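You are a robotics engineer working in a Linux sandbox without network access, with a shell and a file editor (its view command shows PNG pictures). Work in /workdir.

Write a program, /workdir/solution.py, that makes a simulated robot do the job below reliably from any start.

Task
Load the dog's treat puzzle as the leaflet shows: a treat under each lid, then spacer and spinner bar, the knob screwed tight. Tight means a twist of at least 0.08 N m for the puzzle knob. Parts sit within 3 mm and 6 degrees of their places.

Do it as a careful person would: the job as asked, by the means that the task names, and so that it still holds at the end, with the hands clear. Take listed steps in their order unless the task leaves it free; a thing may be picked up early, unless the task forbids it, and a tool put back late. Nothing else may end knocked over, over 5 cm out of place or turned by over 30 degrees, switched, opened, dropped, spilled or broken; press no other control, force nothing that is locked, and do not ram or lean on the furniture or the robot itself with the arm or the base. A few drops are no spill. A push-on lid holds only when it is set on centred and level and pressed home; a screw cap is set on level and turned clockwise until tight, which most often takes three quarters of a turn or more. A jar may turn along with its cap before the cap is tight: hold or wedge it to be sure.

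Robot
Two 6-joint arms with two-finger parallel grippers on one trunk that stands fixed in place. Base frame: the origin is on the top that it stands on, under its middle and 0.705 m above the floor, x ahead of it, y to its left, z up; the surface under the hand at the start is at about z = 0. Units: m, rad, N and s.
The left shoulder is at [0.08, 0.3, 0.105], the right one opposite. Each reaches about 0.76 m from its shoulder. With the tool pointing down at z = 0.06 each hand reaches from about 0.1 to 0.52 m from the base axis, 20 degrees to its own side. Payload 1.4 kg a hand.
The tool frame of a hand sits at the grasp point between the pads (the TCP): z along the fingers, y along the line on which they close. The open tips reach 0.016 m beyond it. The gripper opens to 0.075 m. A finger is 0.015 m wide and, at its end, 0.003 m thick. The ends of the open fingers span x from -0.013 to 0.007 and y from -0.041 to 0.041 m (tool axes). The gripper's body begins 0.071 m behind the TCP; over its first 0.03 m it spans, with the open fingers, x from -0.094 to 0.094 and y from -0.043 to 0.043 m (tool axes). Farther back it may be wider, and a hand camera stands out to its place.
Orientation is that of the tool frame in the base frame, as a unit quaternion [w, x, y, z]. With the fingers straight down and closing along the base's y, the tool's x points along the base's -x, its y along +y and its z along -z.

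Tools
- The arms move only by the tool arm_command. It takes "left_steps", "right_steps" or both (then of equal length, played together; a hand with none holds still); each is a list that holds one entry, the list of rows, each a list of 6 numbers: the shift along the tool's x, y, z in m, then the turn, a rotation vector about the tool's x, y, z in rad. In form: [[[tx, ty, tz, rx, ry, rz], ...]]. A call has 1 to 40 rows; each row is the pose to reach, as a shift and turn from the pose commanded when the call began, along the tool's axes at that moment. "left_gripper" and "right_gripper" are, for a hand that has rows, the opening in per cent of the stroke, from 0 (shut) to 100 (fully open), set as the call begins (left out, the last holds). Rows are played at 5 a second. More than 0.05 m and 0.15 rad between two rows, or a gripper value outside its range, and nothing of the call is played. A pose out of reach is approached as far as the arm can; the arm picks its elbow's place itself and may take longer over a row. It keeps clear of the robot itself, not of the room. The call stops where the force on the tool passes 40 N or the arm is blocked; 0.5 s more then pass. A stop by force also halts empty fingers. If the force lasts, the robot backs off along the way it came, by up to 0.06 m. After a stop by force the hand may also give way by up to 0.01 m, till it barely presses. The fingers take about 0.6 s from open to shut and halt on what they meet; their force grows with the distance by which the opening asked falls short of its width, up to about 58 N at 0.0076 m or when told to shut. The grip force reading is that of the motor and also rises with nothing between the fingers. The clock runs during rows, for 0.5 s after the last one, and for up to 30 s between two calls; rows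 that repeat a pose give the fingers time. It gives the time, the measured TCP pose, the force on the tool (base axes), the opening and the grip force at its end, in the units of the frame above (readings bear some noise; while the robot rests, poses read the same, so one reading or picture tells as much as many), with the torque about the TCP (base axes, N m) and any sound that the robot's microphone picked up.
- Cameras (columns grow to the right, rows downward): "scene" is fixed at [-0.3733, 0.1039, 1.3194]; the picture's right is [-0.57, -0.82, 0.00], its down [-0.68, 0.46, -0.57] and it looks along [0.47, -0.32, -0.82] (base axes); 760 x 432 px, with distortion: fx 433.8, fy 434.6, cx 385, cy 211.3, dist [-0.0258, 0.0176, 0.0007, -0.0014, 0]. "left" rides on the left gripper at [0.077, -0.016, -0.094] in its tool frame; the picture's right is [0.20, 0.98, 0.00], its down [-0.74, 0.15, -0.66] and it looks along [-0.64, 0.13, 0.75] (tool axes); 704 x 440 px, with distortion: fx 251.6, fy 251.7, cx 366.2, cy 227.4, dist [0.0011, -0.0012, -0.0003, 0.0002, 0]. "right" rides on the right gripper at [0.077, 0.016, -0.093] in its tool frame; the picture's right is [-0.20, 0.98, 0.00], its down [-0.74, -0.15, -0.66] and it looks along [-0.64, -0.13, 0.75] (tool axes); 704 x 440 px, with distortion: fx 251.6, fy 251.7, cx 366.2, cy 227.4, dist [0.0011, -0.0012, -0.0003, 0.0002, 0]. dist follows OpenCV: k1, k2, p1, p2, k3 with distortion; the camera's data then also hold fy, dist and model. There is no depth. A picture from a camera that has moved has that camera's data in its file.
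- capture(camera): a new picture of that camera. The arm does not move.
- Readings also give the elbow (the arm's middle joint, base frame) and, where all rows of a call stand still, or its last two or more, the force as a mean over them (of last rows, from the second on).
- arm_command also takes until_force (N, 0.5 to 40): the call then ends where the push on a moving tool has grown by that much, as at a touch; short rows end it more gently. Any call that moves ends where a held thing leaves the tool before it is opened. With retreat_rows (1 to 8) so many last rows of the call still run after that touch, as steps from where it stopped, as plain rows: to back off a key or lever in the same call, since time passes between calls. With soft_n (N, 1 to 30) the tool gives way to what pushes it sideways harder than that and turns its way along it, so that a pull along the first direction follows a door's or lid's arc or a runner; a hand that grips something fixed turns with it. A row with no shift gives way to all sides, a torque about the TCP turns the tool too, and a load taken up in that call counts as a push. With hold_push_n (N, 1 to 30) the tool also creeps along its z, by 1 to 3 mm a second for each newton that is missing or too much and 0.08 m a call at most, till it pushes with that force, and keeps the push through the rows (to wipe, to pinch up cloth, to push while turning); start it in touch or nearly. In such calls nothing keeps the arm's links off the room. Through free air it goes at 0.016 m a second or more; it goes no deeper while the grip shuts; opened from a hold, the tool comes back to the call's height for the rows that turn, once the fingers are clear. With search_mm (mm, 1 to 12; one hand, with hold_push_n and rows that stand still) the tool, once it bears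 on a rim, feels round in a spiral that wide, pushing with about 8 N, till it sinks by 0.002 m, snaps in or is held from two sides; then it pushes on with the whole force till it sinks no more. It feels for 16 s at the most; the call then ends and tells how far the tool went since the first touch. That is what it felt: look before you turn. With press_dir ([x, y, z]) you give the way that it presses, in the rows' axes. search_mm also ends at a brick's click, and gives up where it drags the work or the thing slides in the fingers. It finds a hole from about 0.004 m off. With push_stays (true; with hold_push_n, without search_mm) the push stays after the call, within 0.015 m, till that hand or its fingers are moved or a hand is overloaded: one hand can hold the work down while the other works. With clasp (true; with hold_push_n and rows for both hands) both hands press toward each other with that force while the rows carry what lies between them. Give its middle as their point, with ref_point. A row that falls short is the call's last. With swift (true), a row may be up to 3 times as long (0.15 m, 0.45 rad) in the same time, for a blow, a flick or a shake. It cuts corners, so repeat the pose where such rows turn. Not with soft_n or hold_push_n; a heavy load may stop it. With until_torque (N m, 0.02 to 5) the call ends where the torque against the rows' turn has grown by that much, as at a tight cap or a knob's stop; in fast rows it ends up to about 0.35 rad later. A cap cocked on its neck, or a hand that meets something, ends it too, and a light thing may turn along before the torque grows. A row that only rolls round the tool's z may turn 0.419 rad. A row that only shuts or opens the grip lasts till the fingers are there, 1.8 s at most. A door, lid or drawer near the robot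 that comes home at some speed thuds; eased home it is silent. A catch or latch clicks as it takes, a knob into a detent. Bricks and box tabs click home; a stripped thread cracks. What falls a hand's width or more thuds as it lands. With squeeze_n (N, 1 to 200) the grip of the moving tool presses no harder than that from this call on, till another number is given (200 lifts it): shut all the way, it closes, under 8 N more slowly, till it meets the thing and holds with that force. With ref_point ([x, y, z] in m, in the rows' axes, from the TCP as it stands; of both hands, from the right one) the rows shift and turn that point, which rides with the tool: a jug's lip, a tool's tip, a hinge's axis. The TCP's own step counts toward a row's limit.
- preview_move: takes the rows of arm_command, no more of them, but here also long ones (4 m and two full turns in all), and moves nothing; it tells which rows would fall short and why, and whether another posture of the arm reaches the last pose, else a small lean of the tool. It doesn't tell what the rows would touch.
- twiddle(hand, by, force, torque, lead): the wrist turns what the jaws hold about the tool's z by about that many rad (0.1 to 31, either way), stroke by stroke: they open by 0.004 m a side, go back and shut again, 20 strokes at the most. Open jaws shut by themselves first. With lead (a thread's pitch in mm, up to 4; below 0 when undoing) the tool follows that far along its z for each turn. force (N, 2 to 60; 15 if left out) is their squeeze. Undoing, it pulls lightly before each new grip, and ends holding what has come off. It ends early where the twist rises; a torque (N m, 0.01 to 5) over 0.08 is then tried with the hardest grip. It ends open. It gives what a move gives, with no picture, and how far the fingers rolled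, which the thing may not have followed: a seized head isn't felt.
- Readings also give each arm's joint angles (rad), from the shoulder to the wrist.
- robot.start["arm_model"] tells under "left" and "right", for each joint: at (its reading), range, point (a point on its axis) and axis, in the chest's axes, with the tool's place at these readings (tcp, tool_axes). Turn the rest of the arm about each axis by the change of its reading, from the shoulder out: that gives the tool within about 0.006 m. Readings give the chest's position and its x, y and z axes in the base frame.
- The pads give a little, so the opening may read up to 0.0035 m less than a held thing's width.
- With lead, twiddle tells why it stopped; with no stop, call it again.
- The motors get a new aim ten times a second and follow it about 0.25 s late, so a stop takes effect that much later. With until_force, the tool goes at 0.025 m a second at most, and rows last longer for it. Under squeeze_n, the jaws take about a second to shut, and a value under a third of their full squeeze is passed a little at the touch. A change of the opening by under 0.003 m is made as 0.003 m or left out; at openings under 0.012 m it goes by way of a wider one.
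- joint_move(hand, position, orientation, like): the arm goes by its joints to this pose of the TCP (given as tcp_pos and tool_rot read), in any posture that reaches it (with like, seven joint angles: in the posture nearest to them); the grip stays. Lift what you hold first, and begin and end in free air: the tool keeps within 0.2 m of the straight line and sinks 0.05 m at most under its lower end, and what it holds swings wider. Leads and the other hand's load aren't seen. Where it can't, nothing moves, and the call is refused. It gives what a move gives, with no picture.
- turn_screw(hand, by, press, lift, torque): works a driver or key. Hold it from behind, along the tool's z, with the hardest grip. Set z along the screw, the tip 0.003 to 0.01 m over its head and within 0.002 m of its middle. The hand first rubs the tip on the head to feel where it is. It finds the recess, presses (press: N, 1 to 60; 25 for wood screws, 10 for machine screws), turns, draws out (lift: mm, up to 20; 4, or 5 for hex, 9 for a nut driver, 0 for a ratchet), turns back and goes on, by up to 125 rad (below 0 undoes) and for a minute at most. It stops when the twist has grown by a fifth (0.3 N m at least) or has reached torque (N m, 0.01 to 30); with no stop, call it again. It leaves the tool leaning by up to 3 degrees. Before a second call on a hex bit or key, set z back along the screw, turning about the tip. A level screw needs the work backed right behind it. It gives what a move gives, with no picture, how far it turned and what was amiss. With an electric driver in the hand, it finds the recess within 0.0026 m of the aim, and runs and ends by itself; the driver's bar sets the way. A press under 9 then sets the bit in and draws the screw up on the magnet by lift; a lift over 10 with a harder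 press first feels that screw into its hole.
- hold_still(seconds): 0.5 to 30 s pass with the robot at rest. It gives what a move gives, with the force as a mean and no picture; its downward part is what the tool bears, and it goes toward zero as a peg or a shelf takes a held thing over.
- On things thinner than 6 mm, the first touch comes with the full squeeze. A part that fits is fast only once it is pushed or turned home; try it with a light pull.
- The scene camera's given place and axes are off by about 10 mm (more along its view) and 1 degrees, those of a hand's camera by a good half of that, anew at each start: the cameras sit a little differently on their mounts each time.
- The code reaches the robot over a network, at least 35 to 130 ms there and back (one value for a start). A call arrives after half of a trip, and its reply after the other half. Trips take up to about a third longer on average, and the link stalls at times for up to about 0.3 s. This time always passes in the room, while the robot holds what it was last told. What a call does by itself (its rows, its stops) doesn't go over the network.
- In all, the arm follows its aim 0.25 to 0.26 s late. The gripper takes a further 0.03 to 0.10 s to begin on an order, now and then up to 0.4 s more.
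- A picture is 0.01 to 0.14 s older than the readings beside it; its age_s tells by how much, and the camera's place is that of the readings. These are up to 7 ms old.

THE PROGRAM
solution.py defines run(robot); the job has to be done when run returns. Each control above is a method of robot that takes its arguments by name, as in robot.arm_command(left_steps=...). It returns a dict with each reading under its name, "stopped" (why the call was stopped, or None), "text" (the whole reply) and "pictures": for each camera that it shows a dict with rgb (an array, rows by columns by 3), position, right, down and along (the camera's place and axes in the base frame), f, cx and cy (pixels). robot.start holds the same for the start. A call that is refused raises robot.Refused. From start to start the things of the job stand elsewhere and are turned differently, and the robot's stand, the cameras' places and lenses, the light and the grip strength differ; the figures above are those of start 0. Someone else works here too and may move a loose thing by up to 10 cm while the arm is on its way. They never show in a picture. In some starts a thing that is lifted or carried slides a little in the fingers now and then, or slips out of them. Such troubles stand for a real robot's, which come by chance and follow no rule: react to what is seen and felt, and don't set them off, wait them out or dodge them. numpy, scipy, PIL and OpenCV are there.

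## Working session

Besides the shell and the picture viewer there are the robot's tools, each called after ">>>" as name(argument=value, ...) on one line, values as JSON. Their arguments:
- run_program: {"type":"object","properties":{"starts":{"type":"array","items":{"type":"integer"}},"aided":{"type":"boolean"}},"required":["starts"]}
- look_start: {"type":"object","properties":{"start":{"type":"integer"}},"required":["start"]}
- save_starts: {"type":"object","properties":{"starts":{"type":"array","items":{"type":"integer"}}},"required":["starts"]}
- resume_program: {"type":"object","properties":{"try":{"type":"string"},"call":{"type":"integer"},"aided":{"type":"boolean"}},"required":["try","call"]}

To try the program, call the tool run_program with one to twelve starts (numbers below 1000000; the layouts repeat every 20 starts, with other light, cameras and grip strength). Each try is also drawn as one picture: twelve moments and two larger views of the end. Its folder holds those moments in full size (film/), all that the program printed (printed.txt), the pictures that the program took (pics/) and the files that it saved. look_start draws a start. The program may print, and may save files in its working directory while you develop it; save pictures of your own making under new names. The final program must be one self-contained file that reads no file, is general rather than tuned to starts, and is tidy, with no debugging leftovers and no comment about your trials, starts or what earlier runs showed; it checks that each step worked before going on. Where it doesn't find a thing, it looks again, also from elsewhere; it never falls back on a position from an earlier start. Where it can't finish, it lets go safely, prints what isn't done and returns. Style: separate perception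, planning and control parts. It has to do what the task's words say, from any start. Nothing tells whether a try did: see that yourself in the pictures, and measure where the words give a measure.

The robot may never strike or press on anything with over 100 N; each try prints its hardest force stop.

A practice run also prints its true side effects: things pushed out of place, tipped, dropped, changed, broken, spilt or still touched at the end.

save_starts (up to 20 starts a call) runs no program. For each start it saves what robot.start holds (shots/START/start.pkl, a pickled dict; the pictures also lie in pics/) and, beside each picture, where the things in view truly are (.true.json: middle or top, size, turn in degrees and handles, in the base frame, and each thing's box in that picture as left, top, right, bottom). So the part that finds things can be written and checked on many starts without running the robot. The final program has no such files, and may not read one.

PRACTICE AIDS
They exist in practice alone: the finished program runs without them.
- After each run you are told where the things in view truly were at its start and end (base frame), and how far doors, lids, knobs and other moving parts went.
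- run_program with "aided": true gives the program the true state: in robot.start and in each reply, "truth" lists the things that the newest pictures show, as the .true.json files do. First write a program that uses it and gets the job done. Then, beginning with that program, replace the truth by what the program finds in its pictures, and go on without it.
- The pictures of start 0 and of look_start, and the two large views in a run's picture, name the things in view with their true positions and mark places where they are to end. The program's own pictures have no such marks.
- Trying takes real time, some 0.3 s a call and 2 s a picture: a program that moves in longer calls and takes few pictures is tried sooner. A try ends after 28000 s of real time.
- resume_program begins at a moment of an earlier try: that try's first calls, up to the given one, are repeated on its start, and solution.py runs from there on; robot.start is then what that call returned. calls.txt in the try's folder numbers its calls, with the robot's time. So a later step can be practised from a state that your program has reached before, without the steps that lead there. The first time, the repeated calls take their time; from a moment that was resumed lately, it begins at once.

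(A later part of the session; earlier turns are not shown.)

```bash
cd /workdir && ls && wc -l src/*.py && cat src/00_head.py src/10_geometry.py src/20_shapes.py
```

```text
dev
exp
pics
runs
shots
solution.py
src
start0
view
    17 src/00_head.py
   149 src/10_geometry.py
   267 src/20_shapes.py
   217 src/30_fit.py
   123 src/35_calibration.py
    97 src/37_search.py
   359 src/40_scene.py
   365 src/50_planning.py
   195 src/60_control.py
   474 src/70_job.py
   101 src/90_dev.py
  2364 total
"""Load the dog's treat puzzle: treats, lids, spacer, spinner bar and knob, in the leaflet's order.

The file has five parts: geometry, the shapes of the things, perception, planning and control.
The hand cameras fit the known shapes to the edges in their pictures. The puzzle doubles as the
target on which the arms' joint readings are calibrated.
"""

from collections import Counter
from dataclasses import dataclass, field
from functools import cached_property, lru_cache

import cv2
import numpy as np
from scipy.linalg import block_diag
from scipy.spatial import ConvexHull
from scipy.spatial.transform import Rotation

# ----------------------------------------------------------------------------
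# Geometry: poses are 4 x 4 matrices in the robot's base frame
# ----------------------------------------------------------------------------

UP = np.array([0.0, 0.0, 1.0])
DOWN = np.diag([-1.0, 1.0, -1.0])       # tool axes with the fingers straight down
YAWS = np.radians(np.arange(0, 360, 15))


def unit(v):
    v = np.asarray(v, float)
    return v / np.maximum(np.linalg.norm(v, axis=-1, keepdims=True), 1e-12)


def wrap(angle, period=2 * np.pi):
    return (angle + period / 2) % period - period / 2


def turn(rotvec):
    rotvec = np.array(rotvec, float)
    return Rotation.from_rotvec(rotvec.reshape(-1, 3)).as_matrix().reshape(rotvec.shape + (3,))


def rotvec_of(rot):
    return Rotation.from_matrix(rot).as_rotvec()


def turn_z(angle):
    return turn(np.multiply.outer(angle, UP))


def turn_onto(a, b):
    """The smallest rotation that takes direction a to direction b."""
    a, b = unit(a), unit(b)
    axis = np.cross(a, b)
    return turn(unit(axis) * np.arctan2(np.linalg.norm(axis), a @ b))


def pose(rot=np.eye(3), pos=np.zeros(3)):
    rot, pos = np.asarray(rot, float), np.asarray(pos, float)
    out = np.zeros(np.broadcast_shapes(rot.shape[:-2], pos.shape[:-1]) + (4, 4))
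    out[..., :3, :3], out[..., :3, 3], out[..., 3, 3] = rot, pos, 1.0
    return out


def inverse(frame):
    rot = np.swapaxes(frame[..., :3, :3], -1, -2)
    return pose(rot, -np.einsum("...ij,...j->...i", rot, frame[..., :3, 3]))


def apply(frame, points):
    """Points (n, 3) taken from the frame, or from a stack of frames, to its parent."""
    return np.asarray(points) @ np.swapaxes(frame[..., :3, :3], -1, -2) + frame[..., None, :3, 3]


def shifted(frame, offset):
    out = np.array(frame)
    out[..., :3, 3] += offset
    return out


def nudged(frame, step):
    """The frame shifted by step[:3] and turned about its own origin by step[3:]."""
    return pose(turn(step[3:]) @ frame[:3, :3], frame[:3, 3] + step[:3])


def step_between(a, b):
    """The step for which nudged(a, step) is b."""
    return np.r_[b[:3, 3] - a[:3, 3], rotvec_of(b[:3, :3] @ a[:3, :3].T)]


def between(a, b, count):
    """Evenly spaced poses after a, up to and including b."""
    step = step_between(a, b)
    share = np.arange(1, count + 1)[:, None] / count
    return pose(turn(share * step[3:]) @ a[:3, :3], a[:3, 3] + share * step[:3])


def tilt_of(frame):
    return np.arccos(np.clip(frame[..., 2, 2], -1.0, 1.0))


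def yaw_of(frame):
    rot = turn_onto(frame[:3, 2], UP) @ frame[:3, :3]
    return np.arctan2(rot[1, 0], rot[0, 0])


def gap_xy(a, b):
    return np.linalg.norm(np.asarray(a)[..., :2] - np.asarray(b)[..., :2], axis=-1)


def pose_gap(frames, frame):
    """How far poses are from a given one, in metres, with 0.1 m for a radian."""
    cosine = (np.einsum("...ij,ij->...", frames[..., :3, :3], frame[:3, :3]) - 1.0) / 2
    return np.linalg.norm(frames[..., :3, 3] - frame[:3, 3], axis=-1) + 0.1 * np.arccos(np.clip(cosine, -1.0, 1.0))


class Kinematics:
    """Forward and inverse kinematics of one arm, from the robot's own description."""

    JOINTS = [0, 1, 3, 4, 5, 6]
    SQUARE = np.array([0.0, 0.0, np.pi / 2, np.pi / 2, np.pi / 2, 0.0])   # upper arm up, tool down

    def __init__(self, start, side):
        model, chest = start["arm_model"][side], np.array(start["chest position"])
        self.limits = np.array(model["range"])[self.JOINTS]
        self.zero = np.array(model["at"])[self.JOINTS]
        self.points = np.array(model["point"])[self.JOINTS] + chest
        self.axes = unit(np.array(model["axis"])[self.JOINTS])
        self.home = pose(turn(rotvec_of(np.array(model["tool_axes"]).T)), np.array(model["tcp"]) + chest)
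        links = self.links(self.SQUARE)
        self.points = np.array([apply(link, [p])[0] for link, p in zip(links, self.points)])
        self.axes = np.round([link[:3, :3] @ a for link, a in zip(links, self.axes)])
        self.home = pose(DOWN, (links[5] @ self.home)[:3, 3])
        self.zero = self.SQUARE
        self.base = np.r_[self.points[0, :2], 0.0]
        self.wrist = np.r_[self.points[5, :2], self.points[4, 2]]

    def links(self, q):
        """How far each link has moved from its place in the square posture: (..., 6, 4, 4)."""
        q = np.asarray(q, float)
        rot = turn((q - self.zero)[..., None] * self.axes)
        out = pose(rot, self.points - np.einsum("...ij,...j->...i", rot, self.points))
        for joint in range(1, 6):
            out[..., joint, :, :] = out[..., joint - 1, :, :] @ out[..., joint, :, :]
        return out

    def forward(self, q):
        return self.links(q)[..., 5, :, :] @ self.home

    def solve(self, tools):
        """Joint angles (elbow up) for a stack of tool poses; NaN where they are out of reach."""
        move = np.reshape(tools, (-1, 4, 4)) @ inverse(self.home)
        wrist = apply(move, [self.wrist])[:, 0] - self.base
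        swing = np.arctan2(wrist[:, 1], wrist[:, 0])
        rot = turn_z(-swing) @ move[:, :3, :3]
        pitch = np.arctan2(rot[:, 0, 2], rot[:, 2, 2])
        side = -np.arcsin(np.clip(rot[:, 1, 2], -1.0, 1.0))
        roll = np.arctan2(rot[:, 1, 0], rot[:, 1, 1])
        upper, fore = self.points[2] - self.points[1], self.points[3] - self.points[2]
        a, b, drop = np.linalg.norm(upper), np.linalg.norm(fore), self.points[3, 2] - self.wrist[2]
        out = np.hypot(wrist[:, 0], wrist[:, 1]) + drop * np.sin(pitch) - (self.points[1, 0] - self.base[0])
        high = wrist[:, 2] + drop * np.cos(pitch) - self.points[1, 2]
        cosine = (out ** 2 + high ** 2 - a * a - b * b) / (2 * a * b)
        bend = np.arccos(np.where(np.abs(cosine) < 1.0, cosine, np.nan))
        shoulder = np.arctan2(out, high) - np.arctan2(b * np.sin(bend), a + b * np.cos(bend))
        elbow = bend - np.arctan2(fore[0], fore[2])
        q = np.c_[swing, shoulder, elbow, pitch - shoulder - elbow, side, roll] * self.axes.sum(axis=1)
        return (q + self.zero).reshape(np.shape(tools)[:-2] + (6,))


# ----------------------------------------------------------------------------
# The shapes of the things
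# ----------------------------------------------------------------------------

MM = 1e-3


@dataclass(frozen=True)
class Colour:
    """A paint as ranges of lightness, saturation and hue (degrees); see View for the units."""

    lightness: tuple
    saturation: tuple
    hue: tuple = (-180, 180)

    def likeness(self, tones):
        def within(value, limits, soft):
            return np.clip(np.minimum(value - limits[0], limits[1] - value) / soft + 1.0, 0.0, 1.0)

        middle = np.mean(self.hue)
        hue = middle + wrap(np.degrees(np.arctan2(tones[..., 2], tones[..., 1])) - middle, 360.0)
        return (within(tones[..., 0], self.lightness, 12.0) * within(hue, self.hue, 7.0)
                * within(np.hypot(tones[..., 1], tones[..., 2]), self.saturation, 10.0))


class Lighter:
    """Stands in for a paint round a bore: whatever is much lighter than the darkest tone on the same line."""

    @staticmethod
    def likeness(tones):
        lightness, darkest = tones[..., 0], tones[..., 0].min(axis=-1, keepdims=True)
        return np.clip((lightness - darkest) / (4.0 + 0.2 * darkest) - 0.3, 0.0, 1.0)


BEECH = Colour((50, 100), (15, 55), (73, 98))
SHADED_BEECH = Colour((25, 100), (15, 70), (65, 100))
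DOWEL = Colour((25, 100), (14, 62), (63, 95))
RED = Colour((15, 85), (30, 150), (15, 40))
BLUE = Colour((10, 85), (22, 150), (-105, -60))
GREEN = Colour((15, 90), (20, 150), (125, 165))
YELLOW = Colour((45, 100), (46, 150), (85, 108))
ORANGE = Colour((35, 90), (38, 150), (50, 72))
BROWN = Colour((8, 58), (30, 75), (36, 51))
BLACK = Colour((0, 55), (0, 18))
GREY = Colour((0, 60), (0, 18))
STEEL = Colour((10, 100), (0, 70))
WHITE = Colour((45, 100), (0, 10))
TABLE = Colour((25, 85), (25, 80), (42, 78))


def ring(radius, sides=32, phase=0.0):
    angle = phase + 2 * np.pi * np.arange(sides) / sides
    return radius * np.c_[np.cos(angle), np.sin(angle)]


def oblong(half_x, half_y):
    return np.array([[1, 1], [-1, 1], [-1, -1], [1, -1]]) * [half_x, half_y]


def at_height(outline, height):
    return np.c_[outline, np.full(len(outline), height)]


def prism(outline, low, high):
    return np.r_[at_height(outline, low), at_height(outline, high)]


def barrel(radius, low, high, bevel):
    return np.r_[prism(ring(radius), low + bevel, high - bevel), prism(ring(radius - bevel), low, high)]


class Solid:
    """A convex body, given by its corners in millimetres. One with no colour only hides others."""

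    def __init__(self, corners, colour=None):
        hull = ConvexHull(np.asarray(corners) * MM)
        face, corner = np.nonzero(hull.neighbors > np.arange(len(hull.neighbors))[:, None])
        other = hull.neighbors[face, corner]
        bent = np.sum(hull.equations[face, :3] * hull.equations[other, :3], axis=1) < 1.0 - 1e-9
        ends = hull.simplices[face[:, None], (corner[:, None] + [1, 2]) % 3]
        self.colour, self.corners = colour, hull.points[hull.vertices]
        self.planes = np.unique(np.round(hull.equations, 9), axis=0)
        self.edges = hull.points[ends[bent]]
        self.sides = hull.equations[np.c_[face, other][bent]]

    def outline(self, eye):
        """The silhouette's edges, each with a direction that points off the body."""
        facing = self.sides @ np.r_[eye, 1.0] > 0
        edges = self.edges[facing[:, 0] != facing[:, 1]]
        return edges, edges[:, 0] - self.corners.mean(axis=0)

    def distance(self, points):
        """A lower bound of the distance to the body; negative inside it."""
        return np.max(points @ self.planes[:, :3].T + self.planes[:, 3], axis=-1)

    def hides(self, eye, points, margin):
        start = self.planes @ np.r_[eye, 1.0] - margin
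        slope = (points - eye) @ self.planes[:, :3].T
        cross = -start / np.where(np.abs(slope) < 1e-12, 1e-12, slope)
        enter = np.max(np.where(slope < 0, cross, 0.0), axis=1)
        return enter < np.minimum(np.min(np.where(slope < 0, np.inf, cross), axis=1), 0.998)


class Rim:
    """The border of a level face, in millimetres: that of a hole in it, or its crease with the sides in view."""

    def __init__(self, outline, height, colour, hole=True, up=1.0):
        corners = at_height(outline, height) * MM
        self.colour, self.hole, self.up = colour, hole, up
        self.edges = np.stack([corners, np.roll(corners, -1, axis=0)], axis=1)
        self.away = (self.edges.mean(axis=1) - corners.mean(axis=0)) * (-1.0 if hole else 1.0)

    def outline(self, eye):
        rays = unit(eye - self.edges[:, 0])
        sight = (rays[:, 2] * self.up > 0.25) & (self.hole | (np.sum(rays * self.away, axis=1) > 0))
        return self.edges[sight], self.away[sight]


@dataclass(eq=False)
class Shape:
    solids: list
    rims: list = field(default_factory=list)

    def __post_init__(self):
        self.corners = np.concatenate([solid.corners for solid in self.solids])

    @cached_property
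    def skin(self):
        """Points along the edges, some millimetres apart."""
        edges = np.concatenate([solid.edges for solid in self.solids])
        points = np.concatenate([np.linspace(a, b, 2 + int(np.linalg.norm(b - a) / (9 * MM))) for a, b in edges])
        points = points[np.argsort(-np.linalg.norm(points - self.corners.mean(axis=0), axis=1))]
        return points[np.unique(np.floor(points / (7 * MM)), axis=0, return_index=True)[1]]


# The puzzle's frame lies in the middle of its top, with x toward the leaflet and y to the left.
PUZZLE_HEIGHT = 37 * MM
BOARD_HEIGHT = 9 * MM
POST_TOP = 60 * MM
WELL_DEPTH = 30 * MM
PLUG_LENGTH = 8 * MM
THREAD_LENGTH = 7.5 * MM    # how far the knob has to be screwed down
WELLS = {   # middle, radius to the corners, number of sides, direction of the first corner
    "hexagonal": ((50.0, -62.0), 23.1, 6, np.pi / 6),
    "triangular": ((45.0, 62.0), 33.0, 3, 0.0),
    "square": ((-50.0, -62.0), 26.9, 4, np.pi / 4),
    "round": ((-50.0, 62.0), 21.1, 32, 0.0),
}
BLOCK = Solid(prism(oblong(100, 120), -33, 0), SHADED_BEECH)
POST = Solid(barrel(3.9, -1, 60.5, 1.0), STEEL)
LEAFLET = Shape([Solid([[x, y, z] for x, z in [(122, -36), (257, 231), (318, -36)] for y in (-211, 211)])])
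PUZZLE = Shape([BLOCK, POST], [Rim(oblong(100, 120), 0, BEECH, hole=False)]
               + [Rim(middle + ring(*outline), 0, BEECH) for middle, *outline in WELLS.values()])

# A finger in the tool's frame, with y counted outward from its pad.
FINGER_BLADE = np.array([[5.5, -0.3, 15], [-7, -0.7, 12], [6.3, 1.9, 13.5], [-7, 1.3, 12],
                         [7, 6.5, -14], [7, 0, -14], [-66.7, 3, -52.5], [7, 3, -56]])
FINGER_BACK = np.array([[7, 6.5, -14], [0, 3, -14], [7.2, 21.7, -51.2], [3, 26, -61],
                        [4, 5, -66], [-50, 5, -66], [-50, 20, -66]])
PALM = Solid(prism(oblong(47, 66) - [37, 0], -100, -59))
BODY = Solid(prism(oblong(51, 49) - [41, 0], -100, -59))
CAMERAS = {side: Solid(prism(oblong(46, 19) + [56, y], -125, -71)) for side, y in [("left", -19), ("right", 19)]}
WRIST = Solid(prism(ring(42, 8) - [44, 0], -200, -100))
FULL_OPENING = 75 * MM

# The robot's own stand, in the base frame: the trunk's pole and the arms' feet.
STAND = [Solid(prism(ring(42, 12), 0, 900))] + [
    Solid(prism(outline + [60, y], 0, height))
    for y in (-300, 300) for outline, height in [(ring(50, 16), 150), (oblong(38, 102), 26)]]


@lru_cache(maxsize=None)
def gripper(opening):
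    """The gripper's shape at this opening."""
    return Shape([Solid((corners + [0, opening / MM / 2, 0]) * [1, side, 1], GREY)
                  for corners in (FINGER_BLADE, FINGER_BACK) for side in (-1, 1)] + [PALM])


@dataclass(eq=False)
class Kind:
    """A kind of part. Its frame lies in its middle, with z up along its axis; lengths are in metres."""

    name: str
    shape: Shape
    paint: tuple                # its usual saturation and hue
    patch: np.ndarray           # the outline that it roughly covers in a picture laid out from above
    turns: int                  # in how many positions round its axis it looks the same; 0 for all
    width: float                # across the place where it is gripped
    hold: float                 # the height of that place in its frame
    depth: float                # how far beyond the TCP the pads take that place
    squeeze: float = 25.0
    flats: int = 0              # from how many sides flat faces can be gripped; 0 for a round grip
    topple: float = 18.0        # degrees of tilt with which it may be set down
    misjudged: tuple = (3 * MM, 1.5)    # how far a picture may be wrong about its distance and tilt (degrees)

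    @property
    def foot(self):
        return -self.shape.corners[:, 2].min()


def lid(name, colour, paint, flange):
    _, radius, sides, phase = WELLS[name]
    slant = 1.0 / np.cos(np.pi / sides)
    shape = Shape([Solid(np.r_[prism(ring(flange, sides, phase), -9.7, -5.7),
                               at_height(ring(flange - 1.1 * slant, sides, phase), -4.6)], colour),
                   Solid(prism(ring(radius - 0.7 * slant, sides, phase), -17.5, -9), colour),
                   Solid(np.r_[prism(ring(9), -4.6, 14.6), at_height(ring(6), 17.6)], DOWEL)])
    return Kind(name + " lid", shape, paint, ring(26 * MM), sides % 32, 18 * MM, 6.5 * MM, 7.5 * MM,
                misjudged=(1.2 * MM, 1.0))


def bores(radius, height):
    return [Rim(ring(radius), height, Lighter), Rim(ring(radius), -height, Lighter, up=-1.0)]


LIDS = {"triangular": lid("triangular", YELLOW, (65, 94), 41.1),
        "hexagonal": lid("hexagonal", GREEN, (62, 145), 27.8),
        "round": lid("round", RED, (85, 31), 25.0),
        "square": lid("square", BLUE, (70, -79), 32.5)}
TREAT = Kind("treat",
             Shape([Solid(np.r_[prism(oblong(9.3, 6.4), -6.1, 6.1), prism(oblong(6.4, 9.3), -6.1, 6.1),
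                                prism(oblong(6.2, 6.2), -9.2, 9.2)], BROWN)]),
             (56, 45), ring(12 * MM), 4, 19 * MM, 3 * MM, 11.5 * MM, squeeze=3.5, flats=4, topple=30.0)
SPACER = Kind("spacer", Shape([Solid(barrel(12, -18.1, 18.1, 0.5), DOWEL)], bores(4.5, 17.3)),
              (39, 78), oblong(21 * MM, 12 * MM), 0, 24 * MM, 5 * MM, 7 * MM, topple=30.0)
BAR = Kind("spinner bar",
           Shape([Solid(np.r_[prism(oblong(85, 13), -4.8, 4.8), prism(oblong(83.8, 11.8), -6, 6)], ORANGE)]
                 + [Solid(barrel(11, 3, 10, 1.5) + [x, 0, 0], ORANGE) for x in (-70, 70)], bores(4.5, 5.2)),
           (68, 60), oblong(85 * MM, 15 * MM), 2, 26 * MM, 0.0, 11.5 * MM, flats=2, topple=0.0)
KNOB = Kind("knob",
            Shape([Solid(prism(ring(14.7, 12), -2, 8), BLACK), Solid(prism(ring(8.5), -8, -1), BLACK)],
                  bores(4.2, 7.8)),
            (0, 0), ring(16 * MM), 0, 29 * MM, 3 * MM, 11 * MM, topple=50.0, misjudged=(3 * MM, 5.0))
KINDS = [TREAT, *LIDS.values(), SPACER, BAR, KNOB]


@dataclass(eq=False)
class Task:
    """A step of the leaflet: a kind of part and its place in the puzzle's frame."""

    name: str
    kind: Kind
    place: np.ndarray
    entry: float                # how far above that place the part begins to go in
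    release: float = 0.0        # how far above that place it is let go
    cavity: Solid = None        # the well that takes it


def leaflet_steps():
    def at(middle, height, yaw=0.0):
        return pose(turn_z(yaw), np.r_[np.multiply(middle, MM), height])

    spacer, bar, knob = 2 * SPACER.foot, 2 * BAR.foot, 2 * KNOB.foot
    steps = [Task(f"treat in the {name} well", TREAT, at(middle, TREAT.foot - WELL_DEPTH), WELL_DEPTH, WELL_DEPTH,
                  Solid(prism(middle + ring(*outline), -100, 100)))
             for name, (middle, *outline) in WELLS.items()]
    steps += [Task(f"{name} lid", LIDS[name], at(middle, LIDS[name].foot - PLUG_LENGTH), PLUG_LENGTH)
              for name, (middle, *_) in WELLS.items()]
    return steps + [Task("spacer", SPACER, at((0, 0), spacer / 2), POST_TOP),
                    Task("spinner bar", BAR, at((0, 0), spacer + bar / 2, np.pi / 2), POST_TOP - spacer),
                    Task("knob", KNOB, at((0, 0), spacer + bar + knob / 2), POST_TOP - spacer - bar,
                         THREAD_LENGTH)]


STEPS = leaflet_steps()
```

```bash
cd /workdir && cat src/70_job.py
```

```text
# ----------------------------------------------------------------------------
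# Control: the job
# ----------------------------------------------------------------------------

class GiveUp(Exception):
    """The job cannot be finished."""


class Job:
    ATTEMPTS = 12
    STROKES = 20
    SEATED = 0.12           # N m: the rise of the twist that ends a stroke with the knob
    TIGHT = 0.15            # N m: the least twist that the knob must then bear, well over the 0.08 asked
    HOVER = 13 * MM         # how high over its entry a part is first brought
    # Stations (azimuth, radius, height, lean) from which each hand first looks round, and further ones.
    SURVEY = [(70, 0.22, 0.24, 28), (15, 0.22, 0.24, 28), (-40, 0.22, 0.24, 28),
              (-45, 0.15, 0.14, 4), (15, 0.15, 0.14, 4), (75, 0.15, 0.14, 4)]
    SECOND_SURVEY = [(40, 0.2, 0.26, 34), (-12, 0.2, 0.26, 34), (-62, 0.2, 0.26, 34), (-20, 0.2, 0.18, 12)]

    def __init__(self, robot):
        self.robot, self.scene = robot, Scene(robot.start)
        self.arms = {side: Arm(robot, self.scene.calibration, side) for side in SIDES}
        self.planner = Planner(self.scene, lambda side: self.arms[side].tool)
        self.to_do = list(STEPS)
        self.busy = None            # the arm that is not parked
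        self.upset = False          # whether that arm has yet to recover from a setback
        self.view = None            # the latest picture
        self.source = None          # the tool's pose at the latest grasp
        self.last_seen = {}         # where each kind of part was last sought
        self.astray = Counter()     # how many parts of each kind were picked up but not put down as intended

    # Getting about

    def travel(self, side, tool, opening=FULL_OPENING):
        """Bring a hand to a pose by a clear way, after parking the other one; an empty hand takes this opening."""
        arm = self.arms[side]
        if self.busy not in (None, arm):
            self.park()
        self.busy, arm.trim = arm, np.zeros(6)
        goal, widest = self.scene.calibration.joints(side, tool), max(arm.opening, 0.0 if arm.load else opening)
        path = None if np.isnan(goal).any() else self.planner.route(side, arm.joints, goal, widest, arm.load)
        if path is not None:
            arm.follow(path, **({"pace": 0.75} if arm.load else arm.fingers(opening)))
        if path is None or pose_gap(arm.tool, tool) > 0.015:
            self.planner.barred.append((side, tool))
            raise Setback("the hand cannot get there")
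        return arm

    def park(self):
        self.travel(self.busy.side, self.planner.parked(self.busy.side))
        self.busy = None

    def look(self, arm):
        """Take a picture, and see in it where the hand and what it holds truly are."""
        if arm.load and not arm.holds:
            raise Setback(f"the {arm.load.kind.name} has slipped out")
        view = self.view = arm.snapshot()
        self.scene.locate(view)
        arm.trust(view)
        if arm.load:
            self.scene.track_load(view)
        return view

    def look_at(self, point, distance, sides=SIDES):
        """Go and look at a point; None if no hand can."""
        choice = self.planner.lookout(point, distance, sides)
        return choice and self.look(self.travel(*choice))

    def views_of(self, task):
        """The latest picture and, as far as they are asked for, others of the task's place."""
        yield self.view
        for distance in (0.17, 0.2):
            view = self.look_at((self.scene.puzzle @ task.place)[:3, 3], distance)
            if view:
                yield view

    # Finding things

    def draw_in(self):
        """Bring both hands up and in from wherever they start, and park them."""
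        for side, arm in self.arms.items():
            x, y, _ = arm.tool[:3, 3] - arm.model.base
            azimuth = np.degrees(np.arctan2(y if side == "left" else -y, x))
            poses = [self.planner.station(side, azimuth, 0.25, 0.2, 20), self.planner.parked(side)]
            arm.sync()
            arm.follow(self.scene.calibration.joints(side, np.array(poses)))

    def look_round(self, side, stations):
        """Pictures from those of the stations that the hand can get to."""
        views = []
        for station in stations:
            try:
                views.append(self.travel(side, self.planner.station(side, *station)).snapshot())
            except Setback:
                self.recover()
        return views

    def survey(self):
        """Look round with both hands: calibrate the cameras and the arms, and find the puzzle and the parts."""
        scene, views = self.scene, []
        for stations in (self.SURVEY, self.SECOND_SURVEY):
            for side in SIDES[::-1]:
                new = self.look_round(side, stations)
                views += new
                for view in new:
                    view.cast = self.arms[side].cast = colour_cast(new)
                    scene.learn_seat(view)
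            if any(scene.find_puzzle(view) for view in sorted(views, key=lambda view: abs(view.eye[1]))):
                break
        else:
            raise GiveUp("the puzzle is nowhere to be seen")
        for view in views * 2:
            if not view.located:
                scene.locate(view)
        for side in SIDES:
            if sum(view.located for view in views if view.side == side) < 2:
                self.look_at(scene.puzzle[:3, 3], 0.3, [side])
        scene.stage = scene.puzzle
        for view in views:
            scene.aim(view)
            scene.floor.add(view)
        for view in views:
            scene.scan(view)

    def find(self, kind):
        """A loose part of this kind that a close look has shown."""
        scene = self.scene
        places = self.planner.search_places(self.last_seen.get(kind, scene.puzzle[:3, 3]))
        while places:
            things = [thing for thing in scene.ranked(kind) if thing.evidence > 0.25 + 0.05 * thing.tries]
            for thing in things[:scene.missing(kind)]:
                if thing.seen_in and thing.evidence > SURE:
                    return thing
            if things:
                things[0].tries += 1
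                view = self.look_at(things[0].place, 0.15 + 0.02 * min(things[0].tries, 3))
            else:
                view = self.look_at(places.pop(0), 0.27)
            if view:
                scene.scan(view, strayed=+self.astray)
        raise GiveUp(f"no {kind.name} is to be found")

    # Picking up and setting down

    def hover(self, thing, task):
        """Choose a grasp and hold a hand over it, till a look from there bears it out. Returns the arm and the plan."""
        for looks in range(5):
            plan = self.planner.transfer(thing, task, 0.4 * 2 ** looks)
            if plan is None:
                thing.seen_in = None
                raise Setback(f"no grasp suits the {thing.kind.name}")
            arm, above = self.arms[plan.side], backed(plan.tool, APPROACH)
            if looks and pose_gap(above, arm.tool) < 0.03:
                return arm, plan
            view = self.look(self.travel(plan.side, above, thing.kind.width + GRIP_ROOM))
            self.scene.scan(view)
            if thing.seen_in is not view:
                thing.seen_in = None
                raise Setback(f"the {thing.kind.name} is not where it was")
        raise Setback(f"the {thing.kind.name} looks different each time")

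    def pick(self, thing, task):
        """Take a part in hand. Returns the arm and the plan."""
        kind, self.last_seen[thing.kind] = thing.kind, thing.place
        arm, plan = self.hover(thing, task)
        above, expected = backed(plan.tool, APPROACH), thing.place
        arm.glide([above, plan.tool] if pose_gap(above, arm.tool) > 6 * MM else [plan.tool], 0.4)
        self.scene.scan(self.look(arm), [kind])
        if gap_xy(thing.place, expected) > 10 * MM:
            raise Setback(f"the {kind.name} has moved")
        tool, part = shifted([plan.tool, plan.part], thing.place - expected)
        arm.reach(tool, 1.5 * MM, 2)
        if pose_gap(arm.tool, tool) > 8 * MM:
            self.planner.barred.append((arm.side, tool))
            raise Setback(f"the hand does not get to the {kind.name}")
        arm.grip(kind.squeeze)
        if not -5 * MM < arm.opening - kind.width < 7 * MM:
            thing.seen_in, thing.evidence, thing.tries = None, 0.8 * thing.evidence, thing.tries + 1
            raise Setback(f"the fingers did not close on the {kind.name}")
        self.source, self.astray[kind] = arm.tool, self.astray[kind] + 1
        arm.load = self.scene.picked(thing, inverse(arm.tool) @ part, arm.side)
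        arm.glide([shifted(arm.tool, 4 * MM * UP), backed(arm.tool, APPROACH)], 0.4)
        self.look(arm)
        return arm, plan

    def release(self, arm, room, rise=3 * MM):
        """Open the fingers by this much, draw back, first straight up, and look."""
        arm.let_go(arm.opening + room)
        above = shifted(arm.tool, rise * UP)
        arm.glide([above, backed(above, APPROACH - rise)], 0.4, touching=True)
        return self.look(arm)

    def set_down(self, arm, part, level):
        """Put the held part on a flat spot, and see how it has come to lie."""
        kind = arm.load.kind
        self.last_seen[kind] = part[:3, 3]
        self.look(self.travel(arm.side, backed(part @ inverse(arm.load.pose), 0.025)))
        arm.glide([shifted(part, -2 * MM * UP) @ inverse(arm.load.pose)], 0.2, touching=True)
        self.scene.expect(kind, pose(turn_z(yaw_of(part)), np.r_[part[:2, 3], level + kind.foot]))
        self.astray[kind] -= 1
        self.scene.scan(self.release(arm, GRIP_ROOM))

    # Fitting a part

    def aimed(self, goal, height):
        return shifted(self.scene.puzzle @ goal, height * UP)

    def height_over(self, arm, goal):
        return (arm.tool @ arm.load.pose)[2, 3] - self.aimed(goal, 0.0)[2, 3]

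    def present(self, arm, task):
        """Bring the held part over its place. Returns the pose in the puzzle's frame that it is to get."""
        scene, kind, height = self.scene, task.kind, task.entry + self.HOVER
        for tries in range(3):
            goals = self.aimed(task.place @ symmetries(kind), task.release)
            best = self.planner.best_goal(arm.side, arm.load, goals, height - task.release)
            if best is None:
                raise Setback(f"the {kind.name} cannot be fitted as it is held")
            goal = task.place @ symmetries(kind)[best]
            view = self.look(self.travel(arm.side, self.aimed(goal, height) @ inverse(arm.load.pose)))
            if view.located or tries:
                if pose_gap(arm.tool @ arm.load.pose, self.aimed(goal, height)) < 0.012:
                    arm.offset = -arm.trim
                    return goal
            elif not scene.find_puzzle(view):
                view = self.look_at(scene.puzzle[:3, 3], 0.3, [arm.side])
                if not (view and (view.located or scene.find_puzzle(view))):
                    break
        raise Setback("the puzzle is not where it was")

    def line_up(self, arm, goal, height, tolerance):
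        """Hold the part at this height over its goal, correcting by sight till it is within the tolerance."""
        for tries in range(4):
            arm.settle(self.aimed(goal, height) @ inverse(arm.load.pose))
            self.look(arm)
            arm.note_miss()
            miss = step_between(arm.tool @ arm.load.pose, self.aimed(goal, height))
            if np.hypot(*miss[:2]) < tolerance + 0.15 * MM * tries and np.linalg.norm(miss[3:]) < 0.03:
                return

    def drop_in(self, arm, task, goal):
        """Let a treat go as low in its well as the fingers reach."""
        self.line_up(arm, goal, task.entry + 5 * MM, 1.5 * MM)
        sink = self.planner.sink(task, self.aimed(goal, task.release) @ inverse(arm.load.pose), arm.opening + 6 * MM)
        arm.descend(self.height_over(arm, goal) - task.release + sink, 0.2)
        self.release(arm, 5 * MM, sink + 3 * MM)

    def engage(self, arm, task, goal):
        """Get a part started on the post or in its well. Returns the height to which it has been pushed."""
        depth = min(task.entry + 2 * MM, 14 * MM)
        started = task.entry - (2 * MM if task.kind is KNOB else 0.55 * depth)
        for aside in self.planner.PECKS:
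            aim = shifted(goal, (inverse(self.scene.puzzle) @ arm.tool)[:3, :2] @ aside * [1, 1, 0])
            self.line_up(arm, aim, task.entry + 3.5 * MM, 0.7 * MM)
            arm.descend(self.height_over(arm, goal) - task.entry + depth)
            located, height = self.look(arm).located, self.height_over(arm, goal)
            if height < started:
                return task.entry - depth
            if located and abs(height - task.entry) < 6 * MM:
                arm.load.felt(arm.tool[2, :3], task.entry - 0.6 * MM - height)
        raise Setback(f"the {task.name} does not go in")

    def slide_home(self, arm, task, goal):
        """Put a lid in its well, or a part on the post, and press it lightly on its seat."""
        height = self.engage(arm, task, goal)
        for depth in (3 * MM, 15 * MM):
            arm.descend(height + depth, 0.2)
            height = -depth
            self.look(arm)
            if self.height_over(arm, goal) < 2.5 * MM:
                break
        if self.height_over(arm, goal) > 5 * MM:
            raise Setback(f"the {task.name} sticks")
        if task.kind in (SPACER, BAR):
            self.scene.put(task)
        self.release(arm, 12 * MM)

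    def start_thread(self, arm, task, goal):
        """Set the knob on the post and turn it till it withstands a light pull."""
        for _ in range(4):
            self.engage(arm, task, goal)
            self.scene.put(task)
            angles = np.linspace(0.0, min(arm.model.limits[5, 1] - 0.3 - arm.angles[5], 2.6), 12)[1:]
            arm.twist(self.planner.wound(shifted(arm.tool, -3 * MM * UP), angles), self.TIGHT)
            self.look(arm)
            low, height = arm.tool, self.height_over(arm, goal)
            arm.glide([shifted(low, 9 * MM * UP)], 0.2, touching=True)
            self.look(arm)
            if self.height_over(arm, goal) < height + 4.5 * MM:
                arm.glide([low], 0.2, touching=True)
                self.release(arm, GRIP_ROOM)
                return
            del self.scene.fitted[task]
            goal = self.present(arm, task)
        raise Setback("the knob does not take the thread")

    def install(self, arm, task):
        """Fit the held part in its place, and check that it sits there."""
        goal = self.present(arm, task)
        self.last_seen[task.kind] = self.aimed(goal, 0.0)[:3, 3]
        self.scene.calibration.loosen_puzzle(0.3 * MM, 0.1)
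        {TREAT: self.drop_in, KNOB: self.start_thread}.get(task.kind, self.slide_home)(arm, task, goal)
        if task not in self.scene.fitted and not self.sits(task):
            raise Setback(f"the {task.name} is not in its place")
        self.scene.put(task)
        self.astray[task.kind] -= 1

    def sits(self, task):
        """Whether the task's part is to be seen in its place."""
        return any(self.scene.shows_in_place(view, task) for view in self.views_of(task))

    def lose(self, task):
        """Note that a part which was thought to be fitted is not."""
        del self.scene.fitted[task]
        self.astray[task.kind] += 1
        self.last_seen[task.kind] = self.aimed(task.place, 0.0)[:3, 3]
        return Setback(f"the {task.name} has left its place")

    # The spinner bar and the knob, once they are on the post

    def straighten(self, task):
        """Turn the bar till it lies as in the leaflet."""
        scene = self.scene
        for _ in range(4):
            yaws = (scene.bar_yaw(view, task) for view in self.views_of(task))
            yaw = next((yaw for yaw in yaws if yaw is not None), None)
            if yaw is None:
                raise self.lose(task)
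            places = pose(turn_z(np.linspace(yaw, 0.0, 9))) @ task.place
            scene.fitted[task] = places[0]
            if abs(yaw) < np.radians(3.0):
                return
            choice = self.planner.spin(*scene.puzzle @ places[::8])
            if choice is None:
                raise GiveUp("no hand can turn the spinner bar")
            side, grips = choice[0], places @ choice[1]
            arm = self.travel(side, backed(scene.puzzle @ grips[0], 0.03), BAR.width + GRIP_ROOM)
            self.look(arm)
            arm.glide(scene.puzzle @ grips[:1], 0.4)
            arm.grip(8.0)
            arm.glide(scene.puzzle @ grips[1:], 0.3, touching=True)
            scene.fitted[task] = task.place
            self.release(arm, GRIP_ROOM)
        raise Setback("the spinner bar does not stay straight")

    def firm_twist(self, arm):
        """Twist the knob on in a firm grip, which slips well before anything else gives; tell whether it is tight."""
        arm.grip(25.0)
        torques = []
        for tool in self.planner.wound(arm.tool, np.linspace(0.08, 0.32, 5)):
            arm.glide([tool], 0.4, touching=True)
            torques.append(arm.reply[arm.side + "_wrist_torque"][2])
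        return np.mean(torques[1:]) > self.TIGHT

    def tighten(self, task):
        """Screw the knob down, stroke by stroke, till it is tight on its seat."""
        scene, opening = self.scene, KNOB.width + GRIP_ROOM
        strokes = {side: self.planner.stroke(side, scene.puzzle @ task.place) for side in SIDES}
        side = min(SIDES, key=lambda side: strokes[side][1] - (self.arms[side] is self.busy))
        stroke, height = inverse(scene.puzzle) @ strokes[side][0], (scene.fitted[task] - task.place)[2, 3]
        arm = self.travel(side, self.aimed(stroke[0], 0.035), opening)
        for count in range(self.STROKES):
            seen = scene.knob_height(self.look(arm), task)
            height = np.clip(height if seen is None else (height + seen) / 2, 0.0, task.entry)
            scene.fitted[task] = shifted(task.place, height * UP)
            arm.reach(self.aimed(stroke[0], height), 2 * MM, 2)
            arm.grip(14.0)
            if abs(arm.opening - KNOB.width) > 4 * MM:
                raise self.lose(task)
            height = max(height - 0.7 * MM, 0.0)
            stopped = arm.twist(self.aimed(stroke[1:], height), self.SEATED)
            if (stopped or count > 12) and self.firm_twist(arm):
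                self.release(arm, GRIP_ROOM)
                break
            arm.let_go(opening)
            behind = stroke[:np.argmin(pose_gap(self.aimed(stroke, height), arm.tool)) + 1]
            arm.glide(self.aimed(behind[::-1], height), 1.0)
        else:
            raise GiveUp("the knob does not get tight")
        if all((scene.knob_height(view, task) or 0.0) > 3.5 * MM for view in self.views_of(task)):
            raise GiveUp("the knob jams above its seat")

    # The whole

    def recover(self):
        """After a setback, get the busy hand into free air and put down what it still holds."""
        arm, scene = self.busy, self.scene
        if arm is not None:
            if arm.load:
                arm.grip(arm.load.kind.squeeze)
                if not arm.holds:
                    scene.dropped(arm.load.kind, arm.tool[:3, 3])
                    self.last_seen[arm.load.kind] = arm.tool[:3, 3]
            if not arm.holds or not scene.missing(arm.load.kind):
                arm.let_go(max(arm.opening, 0.02) + 8 * MM)
            arm.glide(self.planner.way_out(arm.tool, arm.load), 0.4, touching=True)
            arm.sync()
            if scene.stage is not None:
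                scene.scan(self.look(arm), strayed=() if arm.load else +self.astray)
            if arm.load:
                back = self.source @ arm.load.pose
                self.set_down(arm, *self.planner.put_aside(arm.side, arm.load, arm.tool)
                              or (back, apply(back, arm.load.kind.shape.corners)[:, 2].min()))
        self.upset = False

    def persist(self, action, task):
        """Try an action till it tells that it is done, recovering from setbacks."""
        for _ in range(self.ATTEMPTS):
            try:
                if self.upset:
                    self.recover()
                if action(task):
                    return
            except Setback:
                self.upset = True
        raise GiveUp(f"the {task.name} would not go in its place")

    def advance(self, task):
        """Take a step of the leaflet on as far as one grasp gets it; tell whether it is done."""
        scene, kind = self.scene, task.kind
        if self.astray[kind] and task not in scene.fitted and self.sits(task):
            scene.put(task)
        if task not in scene.fitted:
            arm, plan = self.pick(self.find(kind), task)
            if plan.level is not None:
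                self.set_down(arm, plan.goal, plan.level)
                return False
            self.install(arm, task)
        if kind is BAR:
            self.straighten(task)
        if kind is KNOB:
            self.tighten(task)
        return True

    def recheck(self, task):
        """Make sure that a lid or the bar has stayed in its place, and put it back if not."""
        if task.kind is not BAR and task in self.scene.fitted and not self.sits(task):
            raise self.lose(task)
        return self.advance(task)

    def load_puzzle(self):
        self.draw_in()
        self.survey()
        for action, tasks in [(self.advance, STEPS),
                              (self.recheck, [task for task in STEPS if task.kind in (*LIDS.values(), BAR)])]:
            for task in tasks:
                self.to_do = self.to_do or [task]
                self.persist(action, task)
                self.to_do.remove(task)

    def clear_hands(self):
        """Put down whatever is still held, and park."""
        for _ in range(3):
            try:
                if self.upset:
                    self.recover()
                if self.busy:
                    self.park()
                return
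            except (Setback, self.robot.Refused):
                self.upset = True
        print("Not done: a hand could not be brought clear.")


def run(robot):
    job = Job(robot)
    try:
        job.load_puzzle()
    except (GiveUp, Setback, robot.Refused) as reason:
        job.upset = True
        print(f"Stopped: {reason}. Not done: {', '.join(task.name for task in job.to_do)}.")
    job.clear_hands()
```

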